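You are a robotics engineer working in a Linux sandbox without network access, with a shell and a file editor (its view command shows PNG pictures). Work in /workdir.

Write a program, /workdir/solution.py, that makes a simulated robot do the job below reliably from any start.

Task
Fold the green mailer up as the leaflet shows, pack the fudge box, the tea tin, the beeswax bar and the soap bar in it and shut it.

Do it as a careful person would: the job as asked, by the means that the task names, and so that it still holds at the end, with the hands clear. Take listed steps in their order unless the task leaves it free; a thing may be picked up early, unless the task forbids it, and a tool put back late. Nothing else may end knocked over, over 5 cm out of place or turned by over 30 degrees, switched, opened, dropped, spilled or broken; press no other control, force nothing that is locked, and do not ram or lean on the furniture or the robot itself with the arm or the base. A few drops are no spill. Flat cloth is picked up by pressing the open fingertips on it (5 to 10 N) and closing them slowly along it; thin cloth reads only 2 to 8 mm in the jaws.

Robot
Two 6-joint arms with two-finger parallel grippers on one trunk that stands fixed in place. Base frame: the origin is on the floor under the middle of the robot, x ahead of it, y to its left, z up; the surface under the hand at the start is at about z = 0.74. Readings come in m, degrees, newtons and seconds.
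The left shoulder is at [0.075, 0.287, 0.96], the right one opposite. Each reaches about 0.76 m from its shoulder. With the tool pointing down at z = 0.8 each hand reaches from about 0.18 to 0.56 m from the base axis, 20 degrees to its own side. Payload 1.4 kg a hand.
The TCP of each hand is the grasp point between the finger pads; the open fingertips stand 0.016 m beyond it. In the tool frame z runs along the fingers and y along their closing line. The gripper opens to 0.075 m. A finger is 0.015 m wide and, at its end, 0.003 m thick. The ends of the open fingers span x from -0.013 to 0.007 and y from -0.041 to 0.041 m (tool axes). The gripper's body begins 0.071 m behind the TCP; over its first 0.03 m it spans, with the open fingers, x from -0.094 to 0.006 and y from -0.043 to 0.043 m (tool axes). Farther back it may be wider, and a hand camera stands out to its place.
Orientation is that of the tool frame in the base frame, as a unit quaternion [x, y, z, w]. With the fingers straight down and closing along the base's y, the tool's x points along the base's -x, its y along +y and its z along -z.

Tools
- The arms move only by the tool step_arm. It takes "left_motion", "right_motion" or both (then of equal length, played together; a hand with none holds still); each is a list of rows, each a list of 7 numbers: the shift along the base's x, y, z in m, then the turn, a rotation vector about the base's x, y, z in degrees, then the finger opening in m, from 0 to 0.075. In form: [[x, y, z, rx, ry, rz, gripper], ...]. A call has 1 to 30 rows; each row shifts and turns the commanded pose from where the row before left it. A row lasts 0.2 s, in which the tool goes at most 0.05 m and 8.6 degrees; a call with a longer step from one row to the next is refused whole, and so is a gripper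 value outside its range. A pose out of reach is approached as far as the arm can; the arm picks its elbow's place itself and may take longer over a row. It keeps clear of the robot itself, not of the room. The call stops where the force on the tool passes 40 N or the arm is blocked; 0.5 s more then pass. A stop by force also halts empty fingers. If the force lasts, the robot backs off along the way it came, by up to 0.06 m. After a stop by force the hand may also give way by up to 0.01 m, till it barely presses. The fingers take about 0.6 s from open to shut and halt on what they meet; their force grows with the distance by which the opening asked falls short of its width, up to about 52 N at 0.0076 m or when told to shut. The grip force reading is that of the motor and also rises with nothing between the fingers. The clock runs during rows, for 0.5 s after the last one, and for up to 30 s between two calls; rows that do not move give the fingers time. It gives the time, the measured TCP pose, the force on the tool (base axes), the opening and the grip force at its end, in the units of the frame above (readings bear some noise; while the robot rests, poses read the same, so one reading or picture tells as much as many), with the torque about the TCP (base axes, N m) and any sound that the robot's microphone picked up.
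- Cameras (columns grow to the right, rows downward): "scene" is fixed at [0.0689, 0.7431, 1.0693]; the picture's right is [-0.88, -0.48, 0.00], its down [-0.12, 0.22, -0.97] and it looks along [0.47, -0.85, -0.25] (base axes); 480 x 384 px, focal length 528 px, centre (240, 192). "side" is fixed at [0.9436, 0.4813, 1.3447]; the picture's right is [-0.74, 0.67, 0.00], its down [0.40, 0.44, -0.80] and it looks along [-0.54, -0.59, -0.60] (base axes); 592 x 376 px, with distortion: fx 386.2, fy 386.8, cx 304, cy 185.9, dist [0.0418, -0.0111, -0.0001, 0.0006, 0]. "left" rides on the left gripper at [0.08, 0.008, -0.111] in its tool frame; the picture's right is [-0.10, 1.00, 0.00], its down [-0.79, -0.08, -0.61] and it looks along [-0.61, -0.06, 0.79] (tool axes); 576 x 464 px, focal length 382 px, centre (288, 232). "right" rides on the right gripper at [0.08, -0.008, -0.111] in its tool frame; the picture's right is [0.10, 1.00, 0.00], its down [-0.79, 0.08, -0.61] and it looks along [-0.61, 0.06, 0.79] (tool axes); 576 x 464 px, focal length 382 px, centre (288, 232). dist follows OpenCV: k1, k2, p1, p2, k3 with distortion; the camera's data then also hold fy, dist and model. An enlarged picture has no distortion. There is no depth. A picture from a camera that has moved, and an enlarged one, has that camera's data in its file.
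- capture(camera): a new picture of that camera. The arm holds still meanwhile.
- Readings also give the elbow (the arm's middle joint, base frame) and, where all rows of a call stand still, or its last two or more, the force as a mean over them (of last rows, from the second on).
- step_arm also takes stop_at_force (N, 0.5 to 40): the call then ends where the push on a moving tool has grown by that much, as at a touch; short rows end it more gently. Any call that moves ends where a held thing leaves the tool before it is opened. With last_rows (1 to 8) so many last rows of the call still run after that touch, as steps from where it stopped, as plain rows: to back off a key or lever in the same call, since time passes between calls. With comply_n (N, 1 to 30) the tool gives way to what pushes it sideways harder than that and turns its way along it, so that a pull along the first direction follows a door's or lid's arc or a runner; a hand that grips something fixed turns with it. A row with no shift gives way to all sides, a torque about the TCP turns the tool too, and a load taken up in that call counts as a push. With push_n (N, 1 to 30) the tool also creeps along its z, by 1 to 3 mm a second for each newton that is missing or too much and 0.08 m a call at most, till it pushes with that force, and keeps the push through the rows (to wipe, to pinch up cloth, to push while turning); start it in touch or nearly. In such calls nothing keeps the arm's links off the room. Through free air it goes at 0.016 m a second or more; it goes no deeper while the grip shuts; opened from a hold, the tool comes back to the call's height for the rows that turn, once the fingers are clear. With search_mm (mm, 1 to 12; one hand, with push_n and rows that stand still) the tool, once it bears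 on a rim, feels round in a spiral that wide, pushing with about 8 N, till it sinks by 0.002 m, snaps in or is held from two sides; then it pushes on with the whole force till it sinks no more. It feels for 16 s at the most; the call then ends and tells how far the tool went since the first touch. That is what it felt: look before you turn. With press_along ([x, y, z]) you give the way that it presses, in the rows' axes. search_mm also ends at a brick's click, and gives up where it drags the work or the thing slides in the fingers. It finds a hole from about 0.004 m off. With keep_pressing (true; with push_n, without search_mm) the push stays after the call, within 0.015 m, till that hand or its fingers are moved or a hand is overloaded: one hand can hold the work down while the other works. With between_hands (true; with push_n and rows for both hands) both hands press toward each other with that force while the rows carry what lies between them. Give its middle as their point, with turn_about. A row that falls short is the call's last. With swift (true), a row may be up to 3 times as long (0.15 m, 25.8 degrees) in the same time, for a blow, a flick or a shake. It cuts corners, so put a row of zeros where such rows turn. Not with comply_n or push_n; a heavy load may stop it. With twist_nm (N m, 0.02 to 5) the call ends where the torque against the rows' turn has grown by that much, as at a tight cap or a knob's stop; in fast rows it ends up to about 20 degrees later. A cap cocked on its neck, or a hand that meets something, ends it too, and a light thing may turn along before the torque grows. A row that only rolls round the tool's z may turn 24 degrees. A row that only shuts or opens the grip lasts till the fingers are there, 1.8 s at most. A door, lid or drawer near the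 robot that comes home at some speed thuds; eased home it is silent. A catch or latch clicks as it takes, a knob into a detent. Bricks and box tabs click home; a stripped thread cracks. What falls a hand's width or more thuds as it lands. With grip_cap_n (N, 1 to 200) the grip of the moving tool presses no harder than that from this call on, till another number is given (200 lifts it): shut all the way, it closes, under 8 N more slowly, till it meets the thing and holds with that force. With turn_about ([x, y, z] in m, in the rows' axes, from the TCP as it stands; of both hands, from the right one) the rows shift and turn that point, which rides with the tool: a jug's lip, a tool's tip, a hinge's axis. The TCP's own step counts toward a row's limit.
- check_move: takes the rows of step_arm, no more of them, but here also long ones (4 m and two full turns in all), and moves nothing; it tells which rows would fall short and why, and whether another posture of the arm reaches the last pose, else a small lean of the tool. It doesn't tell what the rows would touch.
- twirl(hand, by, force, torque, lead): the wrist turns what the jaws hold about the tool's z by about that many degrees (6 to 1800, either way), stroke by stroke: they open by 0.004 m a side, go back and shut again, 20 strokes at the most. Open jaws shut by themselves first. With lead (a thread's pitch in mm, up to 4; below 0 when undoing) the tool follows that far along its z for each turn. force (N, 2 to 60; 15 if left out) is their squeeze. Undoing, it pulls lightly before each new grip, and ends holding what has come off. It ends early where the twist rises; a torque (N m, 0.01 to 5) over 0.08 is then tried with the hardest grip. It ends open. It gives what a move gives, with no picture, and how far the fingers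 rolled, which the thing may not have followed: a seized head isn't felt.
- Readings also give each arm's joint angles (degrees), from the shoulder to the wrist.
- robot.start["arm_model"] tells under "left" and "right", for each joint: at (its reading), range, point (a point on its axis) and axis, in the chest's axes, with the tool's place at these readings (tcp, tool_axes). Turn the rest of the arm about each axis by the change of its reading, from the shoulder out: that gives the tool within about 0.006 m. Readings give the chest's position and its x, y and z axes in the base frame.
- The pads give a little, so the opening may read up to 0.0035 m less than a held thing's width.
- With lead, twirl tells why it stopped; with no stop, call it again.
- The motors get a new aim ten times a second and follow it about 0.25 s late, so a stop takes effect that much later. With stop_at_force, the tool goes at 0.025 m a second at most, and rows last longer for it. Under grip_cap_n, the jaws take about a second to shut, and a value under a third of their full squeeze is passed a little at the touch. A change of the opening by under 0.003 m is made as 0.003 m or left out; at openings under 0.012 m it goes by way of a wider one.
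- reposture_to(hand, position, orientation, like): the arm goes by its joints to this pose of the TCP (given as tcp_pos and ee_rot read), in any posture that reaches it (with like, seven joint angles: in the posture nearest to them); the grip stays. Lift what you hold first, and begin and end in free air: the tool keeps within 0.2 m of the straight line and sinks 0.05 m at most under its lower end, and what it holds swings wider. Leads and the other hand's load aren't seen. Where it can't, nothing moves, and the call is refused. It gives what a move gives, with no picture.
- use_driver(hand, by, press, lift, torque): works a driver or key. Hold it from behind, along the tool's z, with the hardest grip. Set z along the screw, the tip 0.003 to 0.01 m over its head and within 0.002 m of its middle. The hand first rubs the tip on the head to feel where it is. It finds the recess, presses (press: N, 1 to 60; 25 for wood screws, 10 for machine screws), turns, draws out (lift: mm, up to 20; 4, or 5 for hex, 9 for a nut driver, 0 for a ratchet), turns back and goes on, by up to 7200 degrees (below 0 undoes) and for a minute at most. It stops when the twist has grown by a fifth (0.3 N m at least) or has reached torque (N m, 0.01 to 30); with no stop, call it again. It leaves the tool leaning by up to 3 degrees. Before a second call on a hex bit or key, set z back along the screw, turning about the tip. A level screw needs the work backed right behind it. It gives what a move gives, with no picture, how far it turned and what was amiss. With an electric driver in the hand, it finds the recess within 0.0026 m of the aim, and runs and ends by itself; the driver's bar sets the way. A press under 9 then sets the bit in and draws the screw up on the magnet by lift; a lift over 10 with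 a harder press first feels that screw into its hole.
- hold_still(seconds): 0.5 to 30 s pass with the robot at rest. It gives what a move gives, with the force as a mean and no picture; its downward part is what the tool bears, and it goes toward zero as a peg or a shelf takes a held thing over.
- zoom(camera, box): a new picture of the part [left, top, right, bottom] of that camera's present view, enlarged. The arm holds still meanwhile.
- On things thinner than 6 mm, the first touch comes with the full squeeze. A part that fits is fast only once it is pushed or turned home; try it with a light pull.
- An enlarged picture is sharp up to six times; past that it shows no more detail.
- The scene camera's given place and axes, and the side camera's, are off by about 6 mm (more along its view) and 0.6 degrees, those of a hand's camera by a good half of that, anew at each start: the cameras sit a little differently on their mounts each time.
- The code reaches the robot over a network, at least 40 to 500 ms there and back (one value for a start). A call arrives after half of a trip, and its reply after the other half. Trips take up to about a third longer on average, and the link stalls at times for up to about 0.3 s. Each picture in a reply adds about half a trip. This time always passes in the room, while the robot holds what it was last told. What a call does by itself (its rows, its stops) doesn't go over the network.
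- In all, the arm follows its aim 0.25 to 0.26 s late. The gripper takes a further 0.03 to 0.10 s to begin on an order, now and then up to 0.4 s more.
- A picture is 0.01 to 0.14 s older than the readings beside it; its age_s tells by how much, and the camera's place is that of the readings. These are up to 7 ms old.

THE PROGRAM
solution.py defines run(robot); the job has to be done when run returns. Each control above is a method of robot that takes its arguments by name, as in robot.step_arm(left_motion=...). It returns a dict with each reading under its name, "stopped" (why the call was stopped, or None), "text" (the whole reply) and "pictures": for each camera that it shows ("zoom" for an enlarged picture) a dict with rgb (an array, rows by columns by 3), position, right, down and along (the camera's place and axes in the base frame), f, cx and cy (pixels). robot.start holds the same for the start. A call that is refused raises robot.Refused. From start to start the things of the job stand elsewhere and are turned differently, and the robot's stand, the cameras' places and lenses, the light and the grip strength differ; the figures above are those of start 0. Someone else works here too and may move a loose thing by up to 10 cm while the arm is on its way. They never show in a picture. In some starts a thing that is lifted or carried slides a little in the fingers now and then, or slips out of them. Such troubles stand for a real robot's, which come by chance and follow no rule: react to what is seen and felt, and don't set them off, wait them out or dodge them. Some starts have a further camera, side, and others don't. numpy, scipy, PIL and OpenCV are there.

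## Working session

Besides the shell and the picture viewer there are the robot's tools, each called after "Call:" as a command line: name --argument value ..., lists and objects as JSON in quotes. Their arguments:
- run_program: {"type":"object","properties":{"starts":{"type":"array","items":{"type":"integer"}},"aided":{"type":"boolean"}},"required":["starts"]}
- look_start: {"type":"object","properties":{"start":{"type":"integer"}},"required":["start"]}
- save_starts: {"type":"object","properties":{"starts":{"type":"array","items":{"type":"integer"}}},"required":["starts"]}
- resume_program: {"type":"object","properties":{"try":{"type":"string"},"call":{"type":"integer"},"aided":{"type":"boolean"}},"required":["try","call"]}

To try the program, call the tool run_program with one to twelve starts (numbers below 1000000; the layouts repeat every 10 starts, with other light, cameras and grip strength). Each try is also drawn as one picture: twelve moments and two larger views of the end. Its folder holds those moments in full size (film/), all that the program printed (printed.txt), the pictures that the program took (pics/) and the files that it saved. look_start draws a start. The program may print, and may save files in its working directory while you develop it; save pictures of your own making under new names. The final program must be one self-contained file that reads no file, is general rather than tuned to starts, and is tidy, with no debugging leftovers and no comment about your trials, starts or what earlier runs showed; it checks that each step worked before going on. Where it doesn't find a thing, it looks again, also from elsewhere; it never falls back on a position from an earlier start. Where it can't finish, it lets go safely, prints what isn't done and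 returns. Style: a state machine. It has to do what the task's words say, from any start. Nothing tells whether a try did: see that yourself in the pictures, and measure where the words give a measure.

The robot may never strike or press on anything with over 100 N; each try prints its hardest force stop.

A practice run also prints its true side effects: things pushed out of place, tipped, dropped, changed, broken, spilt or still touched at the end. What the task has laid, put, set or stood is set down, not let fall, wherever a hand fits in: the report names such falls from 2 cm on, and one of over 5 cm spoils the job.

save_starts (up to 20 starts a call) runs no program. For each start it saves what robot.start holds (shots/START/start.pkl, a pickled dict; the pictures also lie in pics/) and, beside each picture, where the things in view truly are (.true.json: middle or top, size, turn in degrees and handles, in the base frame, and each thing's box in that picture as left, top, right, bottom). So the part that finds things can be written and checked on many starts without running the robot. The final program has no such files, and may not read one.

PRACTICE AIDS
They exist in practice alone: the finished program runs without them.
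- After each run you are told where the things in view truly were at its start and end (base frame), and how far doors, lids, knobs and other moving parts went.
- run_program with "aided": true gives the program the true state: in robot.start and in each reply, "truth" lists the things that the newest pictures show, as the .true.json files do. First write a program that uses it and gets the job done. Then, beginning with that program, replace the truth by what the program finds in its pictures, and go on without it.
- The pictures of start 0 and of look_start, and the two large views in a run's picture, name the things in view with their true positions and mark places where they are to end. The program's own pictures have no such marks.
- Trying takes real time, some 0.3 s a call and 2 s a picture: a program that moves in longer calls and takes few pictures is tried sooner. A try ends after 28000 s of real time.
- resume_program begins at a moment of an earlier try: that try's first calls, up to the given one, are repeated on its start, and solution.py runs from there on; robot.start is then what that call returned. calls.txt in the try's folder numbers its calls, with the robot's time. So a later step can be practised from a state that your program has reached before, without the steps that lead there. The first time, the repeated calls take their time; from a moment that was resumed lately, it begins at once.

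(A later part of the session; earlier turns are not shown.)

Call:
run_program --starts '[121,123,128,126]' --aided false

```text
start 121: the program ran to its end; ended at 1105 s after 639 calls; force stops 0; side effects: none; picture: runs/108_start121/film.png
truly, at the start (base frame, m): green mailer middle [0.408, 0.135, 0.741], turned -72.0 degrees; fudge box middle [0.324, 0.438, 0.749], turned 4.0 degrees; green mailer inside top [0.412, 0.136, 0.743], turned -72.0 degrees; tea tin middle [0.622, 0.458, 0.749], turned -130.0 degrees; beeswax bar middle [0.415, -0.176, 0.748], turned -4.0 degrees; soap bar middle [0.662, -0.046, 0.749], turned 76.0 degrees; green mailer left inner wall middle [0.343, 0.334, 0.741], turned to 0.0 degrees (shut 90.0, open 0.0); green mailer left wall top middle [0.354, 0.301, 0.741], turned to 0.0 degrees (shut 90.0, open 0.0); green mailer left front ear middle [0.274, 0.233, 0.741], turned to -0.0 degrees (shut 90.0, open 0.0); green mailer right front ear middle [0.358, -0.023, 0.741], turned to -0.0 degrees (shut 90.0, open 0.0); green mailer left outer wall middle [0.365, 0.268, 0.741], turned to 0.0 degrees (shut 90.0, open 0.0); green mailer front wall middle [0.315, 0.105, 0.741], turned to 0.0 degrees (shut 90.0, open 0.0); green mailer left back ear middle [0.458, 0.293, 0.741], turned to 0.0 degrees (shut 90.0, open 0.0); green mailer right outer wall middle [0.451, 0.002, 0.741], turned to 0.0 degrees (shut 90.0, open 0.0); green mailer right wall top middle [0.462, -0.031, 0.741], turned to 0.0 degrees (shut 90.0, open 0.0); green mailer right inner wall middle [0.473, -0.064, 0.741], turned to 0.0 degrees (shut 90.0, open 0.0)
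truly, at the end (base frame, m): green mailer middle [0.376, -0.012, 0.741], turned -90.0 degrees; fudge box middle [0.366, 0.051, 0.752], turned -1.0 degrees; tea tin middle [0.358, -0.013, 0.752], turned 179.0 degrees; beeswax bar middle [0.414, -0.013, 0.751], turned 88.0 degrees; soap bar middle [0.363, -0.071, 0.752], turned 0.0 degrees; green mailer right wall top middle [0.377, -0.117, 0.805], turned to 87.8 degrees (shut 90.0, open 0.0); green mailer left wall top middle [0.376, 0.093, 0.805], turned to 88.7 degrees (shut 90.0, open 0.0); green mailer right front ear middle [0.34, -0.117, 0.772], turned to 89.6 degrees (shut 90.0, open 0.0); green mailer right outer wall middle [0.377, -0.121, 0.773], turned to 89.6 degrees (shut 90.0, open 0.0); green mailer right lid wing middle [0.376, -0.109, 0.779], turned to 89.1 degrees (shut 90.0, open 0.0); green mailer left front ear middle [0.339, 0.093, 0.772], turned to 89.6 degrees (shut 90.0, open 0.0); green mailer right inner wall middle [0.377, -0.113, 0.774], turned to 91.5 degrees (shut 90.0, open 0.0); green mailer left outer wall middle [0.376, 0.096, 0.773], turned to 89.6 degrees (shut 90.0, open 0.0); green mailer left lid wing middle [0.376, 0.085, 0.779], turned to 89.1 degrees (shut 90.0, open 0.0); green mailer left inner wall middle [0.376, 0.089, 0.774], turned to 90.7 degrees (shut 90.0, open 0.0); green mailer right back ear middle [0.413, -0.117, 0.771], turned to 89.6 degrees (shut 90.0, open 0.0)
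truly, parts that move: green mailer left inner wall turns from 90 (shut) to 0 (open) degrees: 0 at the start, -0.3 to 107.2 on the way, 90.7 at the end; green mailer left wall top turns from 90 (shut) to 0 (open) degrees: 0 at the start, -0.4 to 89.9 on the way, 88.7 at the end; green mailer left front ear turns from 90 (shut) to 0 (open) degrees: -0 at the start, -36.1 to 155.9 on the way, 89.6 at the end; green mailer right front ear turns from 90 (shut) to 0 (open) degrees: -0 at the start, -35.9 to 156.2 on the way, 89.6 at the end; green mailer left outer wall turns from 90 (shut) to 0 (open) degrees: 0 at the start, 0 to 90.4 on the way, 89.6 at the end; green mailer front wall turns from 90 (shut) to 0 (open) degrees: 0 at the start, 0 to 132.8 on the way, 89.2 at the end; green mailer left back ear turns from 90 (shut) to 0 (open) degrees: 0 at the start, -16.9 to 144.2 on the way, 89.6 at the end; green mailer right outer wall turns from 90 (shut) to 0 (open) degrees: 0 at the start, 0 to 90.5 on the way, 89.6 at the end
place blank: something is in the way of a hand

start 123: the program ran to its end; ended at 1211 s after 751 calls; force stops 1, the hardest at 40 N; side effects: none; picture: runs/108_start123/film.png
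truly, at the start (base frame, m): green mailer middle [0.398, 0.118, 0.741], turned -80.0 degrees; fudge box middle [0.351, 0.486, 0.749], turned 34.0 degrees; green mailer inside top [0.401, 0.118, 0.743], turned -80.0 degrees; tea tin middle [0.515, 0.473, 0.749], turned 60.0 degrees; beeswax bar middle [0.484, -0.254, 0.748], turned 49.0 degrees; soap bar middle [0.577, -0.142, 0.749], turned 143.0 degrees; green mailer left outer wall middle [0.374, 0.256, 0.741], turned to 0.0 degrees (shut 90.0, open 0.0); green mailer left wall top middle [0.368, 0.29, 0.741], turned to 0.0 degrees (shut 90.0, open 0.0); green mailer left inner wall middle [0.362, 0.324, 0.741], turned to 0.0 degrees (shut 90.0, open 0.0); green mailer left front ear middle [0.279, 0.234, 0.741], turned to -0.0 degrees (shut 90.0, open 0.0); green mailer left back ear middle [0.47, 0.267, 0.741], turned to 0.0 degrees (shut 90.0, open 0.0); green mailer front wall middle [0.301, 0.101, 0.741], turned to 0.0 degrees (shut 90.0, open 0.0); green mailer back wall middle [0.494, 0.134, 0.741], turned to -0.0 degrees (shut 90.0, open 0.0); green mailer left lid wing middle [0.57, 0.27, 0.741], turned to 0.0 degrees (shut 90.0, open 0.0); green mailer lid middle [0.589, 0.151, 0.741], turned to -0.0 degrees (shut 90.0, open 0.0); green mailer right outer wall middle [0.421, -0.02, 0.741], turned to 0.0 degrees (shut 90.0, open 0.0)
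truly, at the end (base frame, m): green mailer middle [0.373, 0.0, 0.741], turned -88.0 degrees; fudge box middle [0.352, 0.059, 0.752], turned 2.0 degrees; green mailer inside top [0.377, 0.001, 0.743], turned -88.0 degrees; tea tin middle [0.355, -0.004, 0.752], turned 2.0 degrees; beeswax bar middle [0.41, -0.004, 0.751], turned 92.0 degrees; soap bar middle [0.358, -0.064, 0.752], turned -178.0 degrees; green mailer left wall top middle [0.369, 0.106, 0.805], turned to 88.0 degrees (shut 90.0, open 0.0); green mailer right wall top middle [0.376, -0.105, 0.805], turned to 87.5 degrees (shut 90.0, open 0.0); green mailer left front ear middle [0.332, 0.104, 0.772], turned to 89.6 degrees (shut 90.0, open 0.0); green mailer left outer wall middle [0.369, 0.109, 0.773], turned to 89.6 degrees (shut 90.0, open 0.0); green mailer left lid wing middle [0.369, 0.098, 0.779], turned to 89.1 degrees (shut 90.0, open 0.0); green mailer left inner wall middle [0.369, 0.102, 0.774], turned to 91.4 degrees (shut 90.0, open 0.0); green mailer right front ear middle [0.339, -0.106, 0.772], turned to 89.6 degrees (shut 90.0, open 0.0); green mailer right outer wall middle [0.377, -0.108, 0.773], turned to 89.6 degrees (shut 90.0, open 0.0); green mailer left back ear middle [0.405, 0.107, 0.771], turned to 89.6 degrees (shut 90.0, open 0.0); green mailer right lid wing middle [0.376, -0.097, 0.779], turned to 89.1 degrees (shut 90.0, open 0.0)
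truly, parts that move: green mailer left outer wall turns from 90 (shut) to 0 (open) degrees: 0 at the start, 0 to 90.4 on the way, 89.6 at the end; green mailer left wall top turns from 90 (shut) to 0 (open) degrees: 0 at the start, -0.5 to 89.6 on the way, 88 at the end; green mailer left inner wall turns from 90 (shut) to 0 (open) degrees: 0 at the start, -0.4 to 104.7 on the way, 91.4 at the end; green mailer left front ear turns from 90 (shut) to 0 (open) degrees: -0 at the start, -35.8 to 154.2 on the way, 89.6 at the end; green mailer left back ear turns from 90 (shut) to 0 (open) degrees: 0 at the start, -17.3 to 150 on the way, 89.6 at the end; green mailer front wall turns from 90 (shut) to 0 (open) degrees: 0 at the start, 0 to 121.9 on the way, 89.2 at the end; green mailer back wall turns from 90 (shut) to 0 (open) degrees: -0 at the start, -0 to 91.9 on the way, 90.9 at the end; green mailer left lid wing turns from 90 (shut) to 0 (open) degrees: 0 at the start, -4.1 to 163.9 on the way, 89.1 at the end
start front: the arm stopped short: stopped in row 4 (right hand): the force on the tool passed its limit at 40 N (the readings are from after the stop); the commanded pose is now the measured one

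start 128: the program ran to its end; ended at 1045 s after 569 calls; force stops 0; side effects: none; picture: runs/108_start128/film.png
truly, at the start (base frame, m): green mailer middle [0.404, 0.123, 0.741], turned -105.0 degrees; fudge box middle [0.298, 0.369, 0.749], turned 55.0 degrees; green mailer inside top [0.407, 0.122, 0.743], turned -105.0 degrees; tea tin middle [0.566, 0.425, 0.749], turned 149.0 degrees; beeswax bar middle [0.502, -0.201, 0.748], turned -163.0 degrees; soap bar middle [0.307, -0.232, 0.749], turned 124.0 degrees; green mailer right front ear middle [0.274, 0.019, 0.741], turned to -0.0 degrees (shut 90.0, open 0.0); green mailer left front ear middle [0.346, 0.279, 0.741], turned to -0.0 degrees (shut 90.0, open 0.0); green mailer right wall top middle [0.357, -0.045, 0.741], turned to 0.0 degrees (shut 90.0, open 0.0); green mailer right inner wall middle [0.348, -0.078, 0.741], turned to 0.0 degrees (shut 90.0, open 0.0); green mailer front wall middle [0.309, 0.15, 0.741], turned to 0.0 degrees (shut 90.0, open 0.0); green mailer right outer wall middle [0.366, -0.011, 0.741], turned to 0.0 degrees (shut 90.0, open 0.0); green mailer left outer wall middle [0.441, 0.258, 0.741], turned to 0.0 degrees (shut 90.0, open 0.0); green mailer left wall top middle [0.45, 0.292, 0.741], turned to 0.0 degrees (shut 90.0, open 0.0); green mailer left inner wall middle [0.459, 0.325, 0.741], turned to 0.0 degrees (shut 90.0, open 0.0); green mailer right back ear middle [0.461, -0.032, 0.741], turned to 0.0 degrees (shut 90.0, open 0.0)
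truly, at the end (base frame, m): green mailer middle [0.378, 0.0, 0.741], turned -91.0 degrees; fudge box middle [0.372, 0.061, 0.752], turned 0.0 degrees; green mailer inside top [0.382, -0.001, 0.743], turned -91.0 degrees; tea tin middle [0.364, -0.004, 0.752], turned 178.0 degrees; beeswax bar middle [0.425, -0.002, 0.751], turned -91.0 degrees; soap bar middle [0.371, -0.056, 0.752], turned -179.0 degrees; green mailer left wall top middle [0.38, 0.105, 0.805], turned to 88.5 degrees (shut 90.0, open 0.0); green mailer right wall top middle [0.377, -0.106, 0.805], turned to 88.6 degrees (shut 90.0, open 0.0); green mailer left front ear middle [0.343, 0.105, 0.772], turned to 89.6 degrees (shut 90.0, open 0.0); green mailer left outer wall middle [0.38, 0.108, 0.773], turned to 89.6 degrees (shut 90.0, open 0.0); green mailer left lid wing middle [0.379, 0.097, 0.779], turned to 89.1 degrees (shut 90.0, open 0.0); green mailer left inner wall middle [0.38, 0.101, 0.774], turned to 90.8 degrees (shut 90.0, open 0.0); green mailer right front ear middle [0.34, -0.105, 0.772], turned to 89.6 degrees (shut 90.0, open 0.0); green mailer right outer wall middle [0.377, -0.109, 0.773], turned to 89.6 degrees (shut 90.0, open 0.0); green mailer right lid wing middle [0.377, -0.098, 0.779], turned to 89.1 degrees (shut 90.0, open 0.0); green mailer right inner wall middle [0.377, -0.102, 0.774], turned to 90.7 degrees (shut 90.0, open 0.0)
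truly, parts that move: green mailer right front ear turns from 90 (shut) to 0 (open) degrees: -0 at the start, -36.7 to 152.7 on the way, 89.6 at the end; green mailer left front ear turns from 90 (shut) to 0 (open) degrees: -0 at the start, -35.3 to 155.7 on the way, 89.6 at the end; green mailer right wall top turns from 90 (shut) to 0 (open) degrees: 0 at the start, 0 to 91 on the way, 88.6 at the end; green mailer right inner wall turns from 90 (shut) to 0 (open) degrees: 0 at the start, 0 to 126.1 on the way, 90.7 at the end; green mailer front wall turns from 90 (shut) to 0 (open) degrees: 0 at the start, 0 to 131.9 on the way, 89.2 at the end; green mailer right outer wall turns from 90 (shut) to 0 (open) degrees: 0 at the start, 0 to 90.4 on the way, 89.6 at the end; green mailer left outer wall turns from 90 (shut) to 0 (open) degrees: 0 at the start, 0 to 90.4 on the way, 89.6 at the end; green mailer left wall top turns from 90 (shut) to 0 (open) degrees: 0 at the start, 0 to 97.1 on the way, 88.5 at the end

start 126: the program ran to its end; ended at 1492 s after 956 calls; force stops 0; side effects: none; picture: runs/108_start126/film.png
truly, at the start (base frame, m): green mailer middle [0.464, -0.091, 0.741], turned -24.0 degrees; fudge box middle [0.485, 0.286, 0.749], turned 89.0 degrees; green mailer inside top [0.466, -0.087, 0.743], turned -24.0 degrees; tea tin middle [0.335, 0.156, 0.749], turned 124.0 degrees; beeswax bar middle [0.448, -0.435, 0.748], turned 170.0 degrees; soap bar middle [0.571, -0.41, 0.749], turned 138.0 degrees; green mailer left inner wall middle [0.273, -0.007, 0.741], turned to 0.0 degrees (shut 90.0, open 0.0); green mailer left wall top middle [0.304, -0.021, 0.741], turned to 0.0 degrees (shut 90.0, open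 0.0); green mailer left front ear middle [0.302, -0.125, 0.741], turned to -0.0 degrees (shut 90.0, open 0.0); green mailer left back ear middle [0.38, 0.052, 0.741], turned to 0.0 degrees (shut 90.0, open 0.0); green mailer front wall middle [0.425, -0.18, 0.741], turned to 0.0 degrees (shut 90.0, open 0.0); green mailer left outer wall middle [0.336, -0.035, 0.741], turned to 0.0 degrees (shut 90.0, open 0.0); green mailer left lid wing middle [0.432, 0.137, 0.741], turned to 0.0 degrees (shut 90.0, open 0.0); green mailer right front ear middle [0.549, -0.234, 0.741], turned to -0.0 degrees (shut 90.0, open 0.0); green mailer back wall middle [0.504, -0.001, 0.741], turned to -0.0 degrees (shut 90.0, open 0.0); green mailer lid middle [0.542, 0.087, 0.741], turned to 0.0 degrees (shut 90.0, open 0.0)
truly, at the end (base frame, m): green mailer middle [0.396, -0.001, 0.741], turned -87.0 degrees; fudge box middle [0.373, 0.061, 0.752], turned -177.0 degrees; green mailer inside top [0.4, -0.001, 0.743], turned -87.0 degrees; tea tin middle [0.378, -0.004, 0.752], turned -176.0 degrees; beeswax bar middle [0.438, -0.003, 0.751], turned -86.0 degrees; soap bar middle [0.385, -0.061, 0.752], turned -177.0 degrees; green mailer left wall top middle [0.391, 0.104, 0.805], turned to 89.1 degrees (shut 90.0, open 0.0); green mailer right wall top middle [0.401, -0.106, 0.805], turned to 86.8 degrees (shut 90.0, open 0.0); green mailer left front ear middle [0.354, 0.102, 0.772], turned to 89.6 degrees (shut 90.0, open 0.0); green mailer left outer wall middle [0.39, 0.107, 0.773], turned to 89.6 degrees (shut 90.0, open 0.0); green mailer left lid wing middle [0.391, 0.096, 0.779], turned to 89.1 degrees (shut 90.0, open 0.0); green mailer left inner wall middle [0.391,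 0.1, 0.774], turned to 90.2 degrees (shut 90.0, open 0.0); green mailer right front ear middle [0.364, -0.108, 0.772], turned to 89.6 degrees (shut 90.0, open 0.0); green mailer right outer wall middle [0.401, -0.109, 0.773], turned to 89.6 degrees (shut 90.0, open 0.0); green mailer left back ear middle [0.427, 0.106, 0.771], turned to 89.6 degrees (shut 90.0, open 0.0); green mailer right lid wing middle [0.4, -0.098, 0.779], turned to 89.1 degrees (shut 90.0, open 0.0)
truly, parts that move: green mailer left inner wall turns from 90 (shut) to 0 (open) degrees: 0 at the start, 0 to 107.4 on the way, 90.2 at the end; green mailer left wall top turns from 90 (shut) to 0 (open) degrees: 0 at the start, -0.1 to 95.5 on the way, 89.1 at the end; green mailer left front ear turns from 90 (shut) to 0 (open) degrees: -0 at the start, -36.5 to 153.3 on the way, 89.6 at the end; green mailer left back ear turns from 90 (shut) to 0 (open) degrees: 0 at the start, -16.1 to 147.2 on the way, 89.6 at the end; green mailer front wall turns from 90 (shut) to 0 (open) degrees: 0 at the start, 0 to 151.9 on the way, 89.2 at the end; green mailer left outer wall turns from 90 (shut) to 0 (open) degrees: 0 at the start, 0 to 90.4 on the way, 89.6 at the end; green mailer left lid wing turns from 90 (shut) to 0 (open) degrees: 0 at the start, -0.6 to 164.1 on the way, 89.1 at the end; green mailer right front ear turns from 90 (shut) to 0 (open) degrees: -0 at the start, -35.6 to 152.3 on the way, 89.6 at the end
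raise back: the arm stopped short: stopped in row 4 (left hand): the arm was blocked; the commanded pose is now the measured one
raise back: the arm stopped short: stopped in row 3 (left hand): the arm was blocked; the commanded pose is now the measured one
raise back: the arm stopped short: stopped in row 3 (left hand): the arm was blocked; the commanded pose is now the measured one
roll sides: the inner wall has not rolled in
roll sides: the inner wall has not rolled in
roll sides: the inner wall has not rolled in
roll sides: the inner wall has not rolled in
roll sides: the arm stopped short: stopped in row 14 (left hand): the arm was blocked; the commanded pose is now the measured one
start tuck: the arm stopped short: stopped in row 5 (left hand): the arm was blocked; the commanded pose is now the measured one
```

```bash
cd /workdir; cmp solution.py /tmp/solution_108.py && echo same; for s in 121 123 128 126; do echo == $s; cat runs/108_start$s/printed.txt | tail -12; grep -ci "thud" runs/108_start$s/calls.txt; done; grep -n -i "start[ _]*[0-9]\|trial\|debug\|truth\|open(" solution.py | head; wc -l solution.py
```

```text
same
== 121
place blank: something is in the way of a hand
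0
== 123
start front: the arm stopped short: stopped in row 4 (right hand): the force on the tool passed its limit at 40 N (the readings are from after the stop); the commanded pose is now the measured one
0
== 128
0
== 126
raise back: the arm stopped short: stopped in row 4 (left hand): the arm was blocked; the commanded pose is now the measured one
raise back: the arm stopped short: stopped in row 3 (left hand): the arm was blocked; the commanded pose is now the measured one
raise back: the arm stopped short: stopped in row 3 (left hand): the arm was blocked; the commanded pose is now the measured one
roll sides: the inner wall has not rolled in
roll sides: the inner wall has not rolled in
roll sides: the inner wall has not rolled in
roll sides: the inner wall has not rolled in
roll sides: the arm stopped short: stopped in row 14 (left hand): the arm was blocked; the commanded pose is now the measured one
start tuck: the arm stopped short: stopped in row 5 (left hand): the arm was blocked; the commanded pose is now the measured one
0
132:    """One arm: its kinematics as read, and the errors that lie between reading and truth."""
2497 solution.py
```

View /workdir/runs/108_start121/film.png

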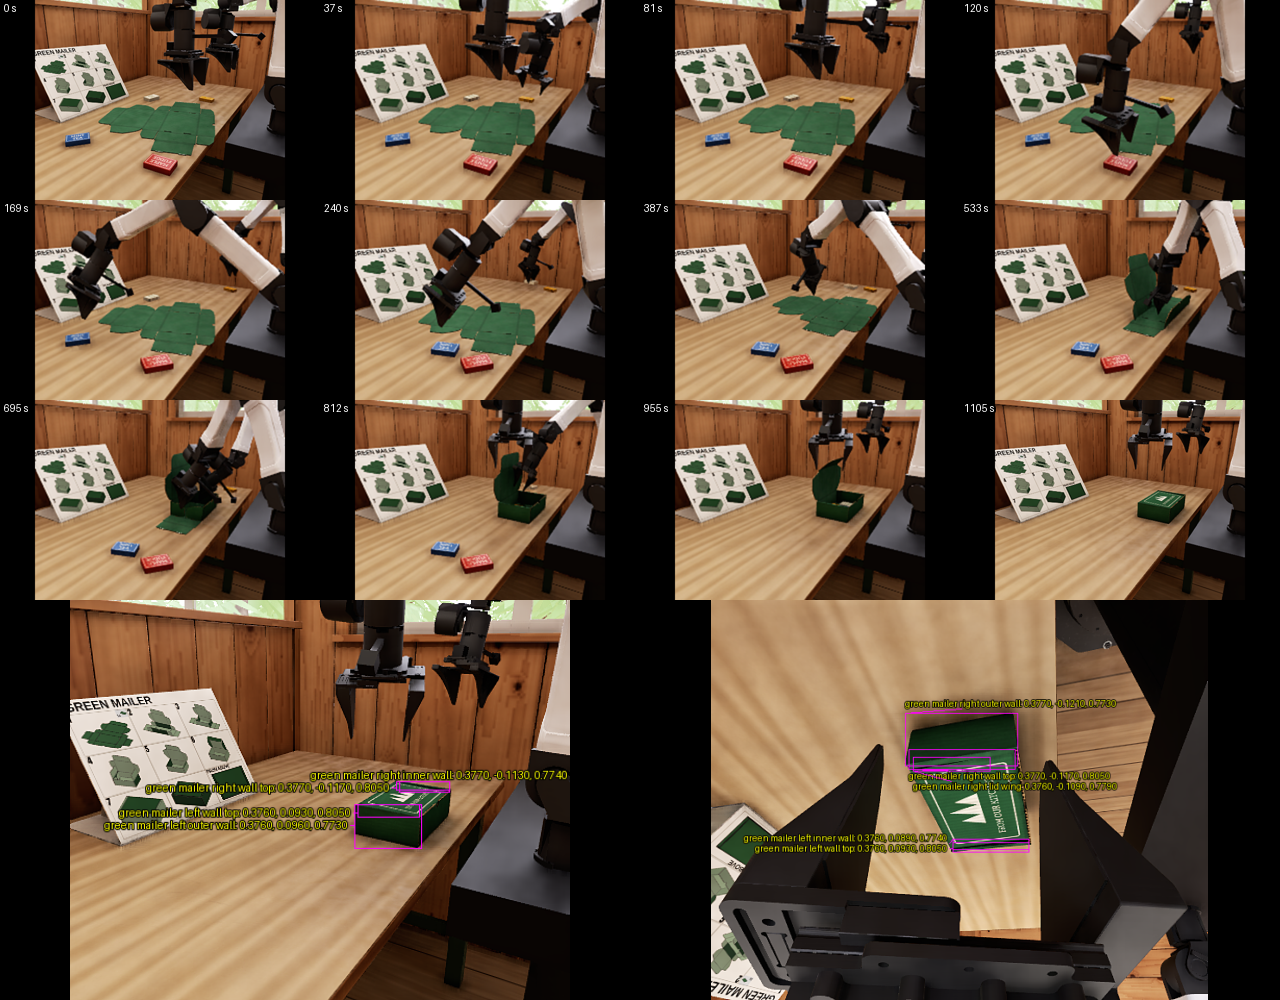

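View /workdir/runs/108_start123/film.png

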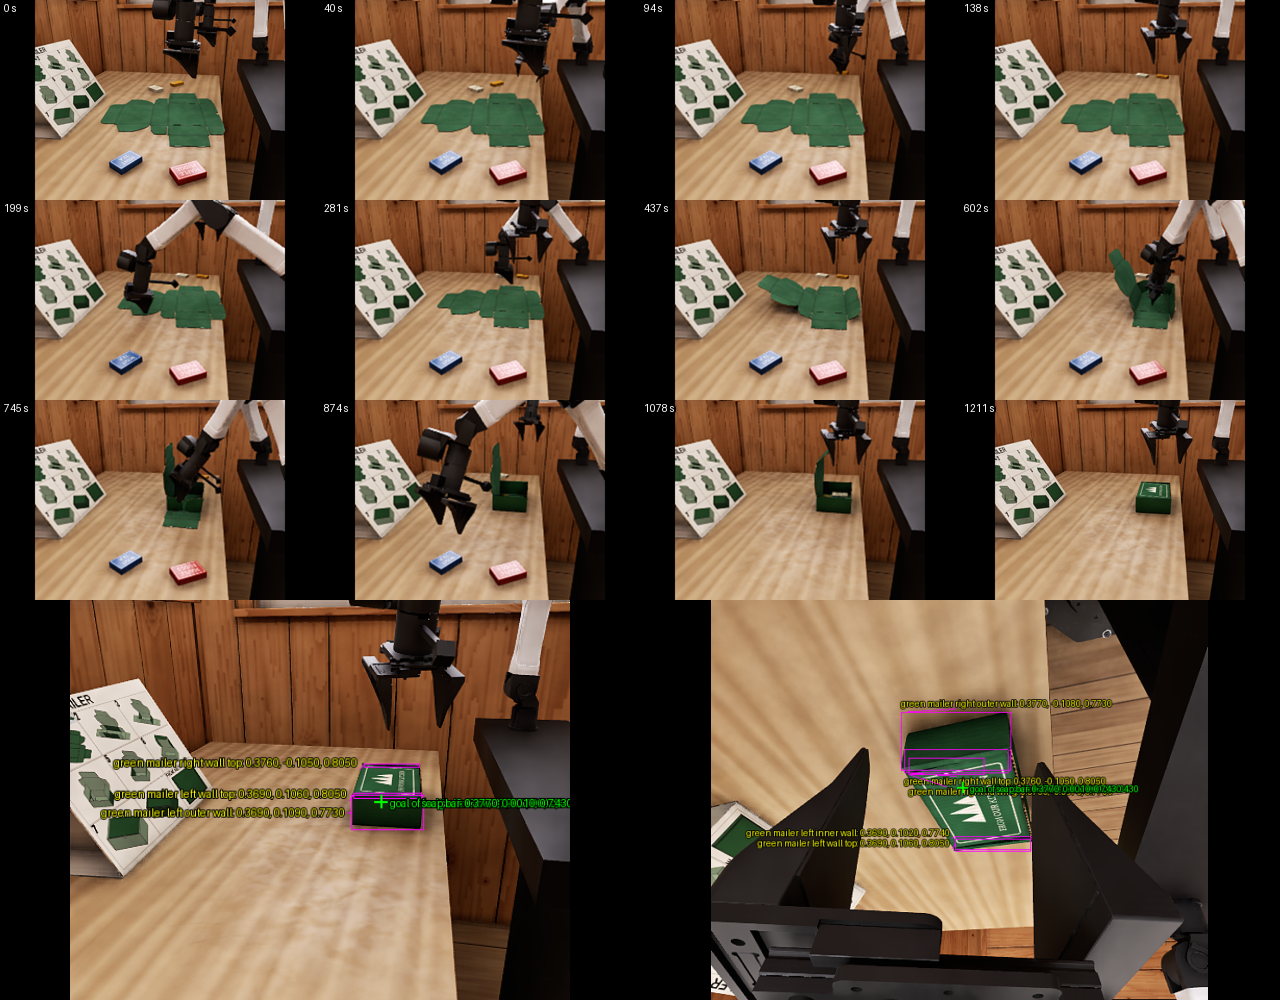

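View /workdir/runs/108_start128/film.png

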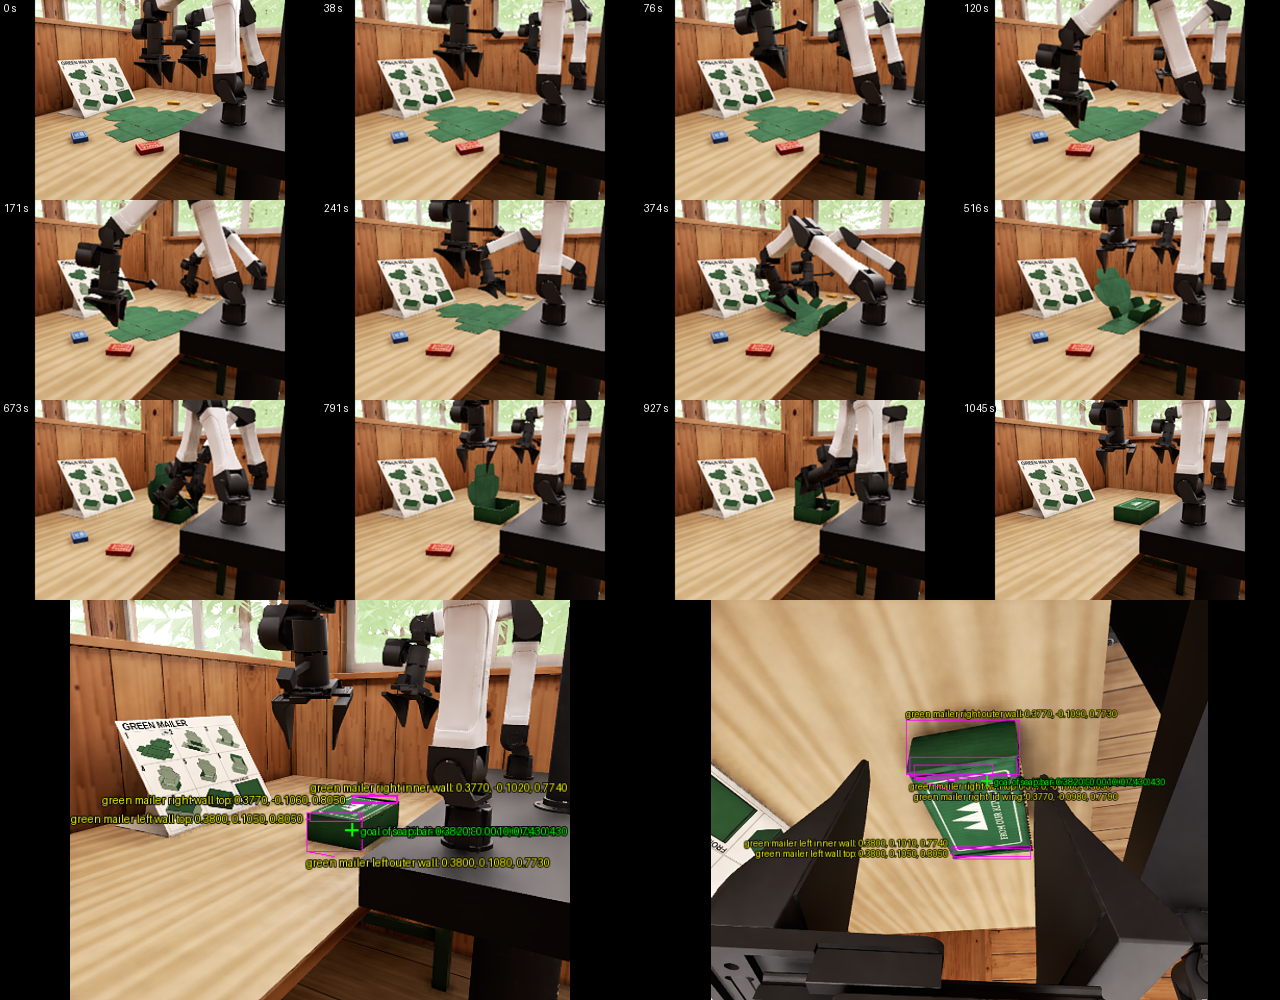

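View /workdir/runs/108_start126/film.png

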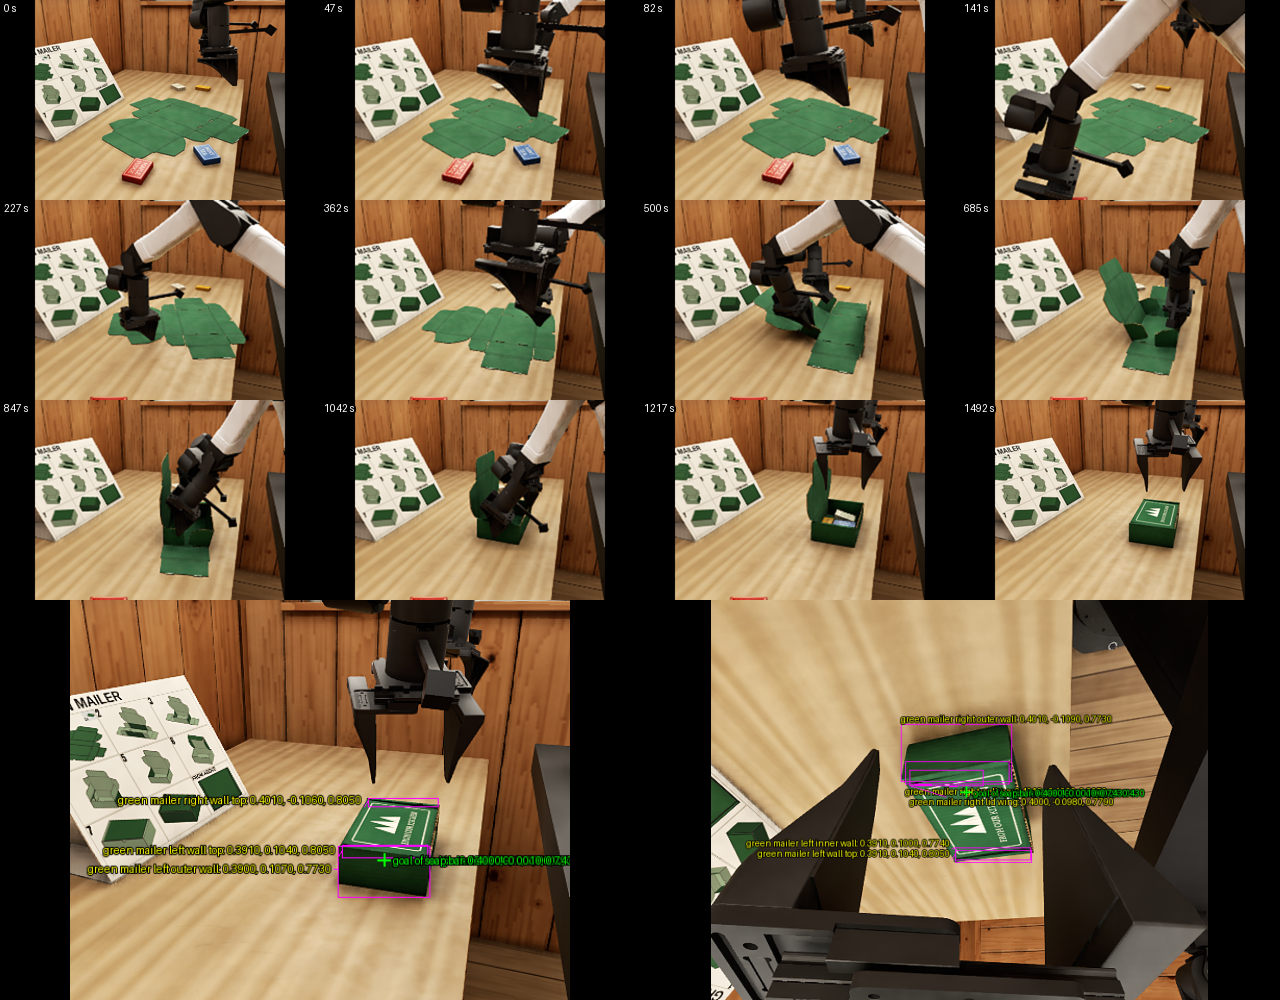

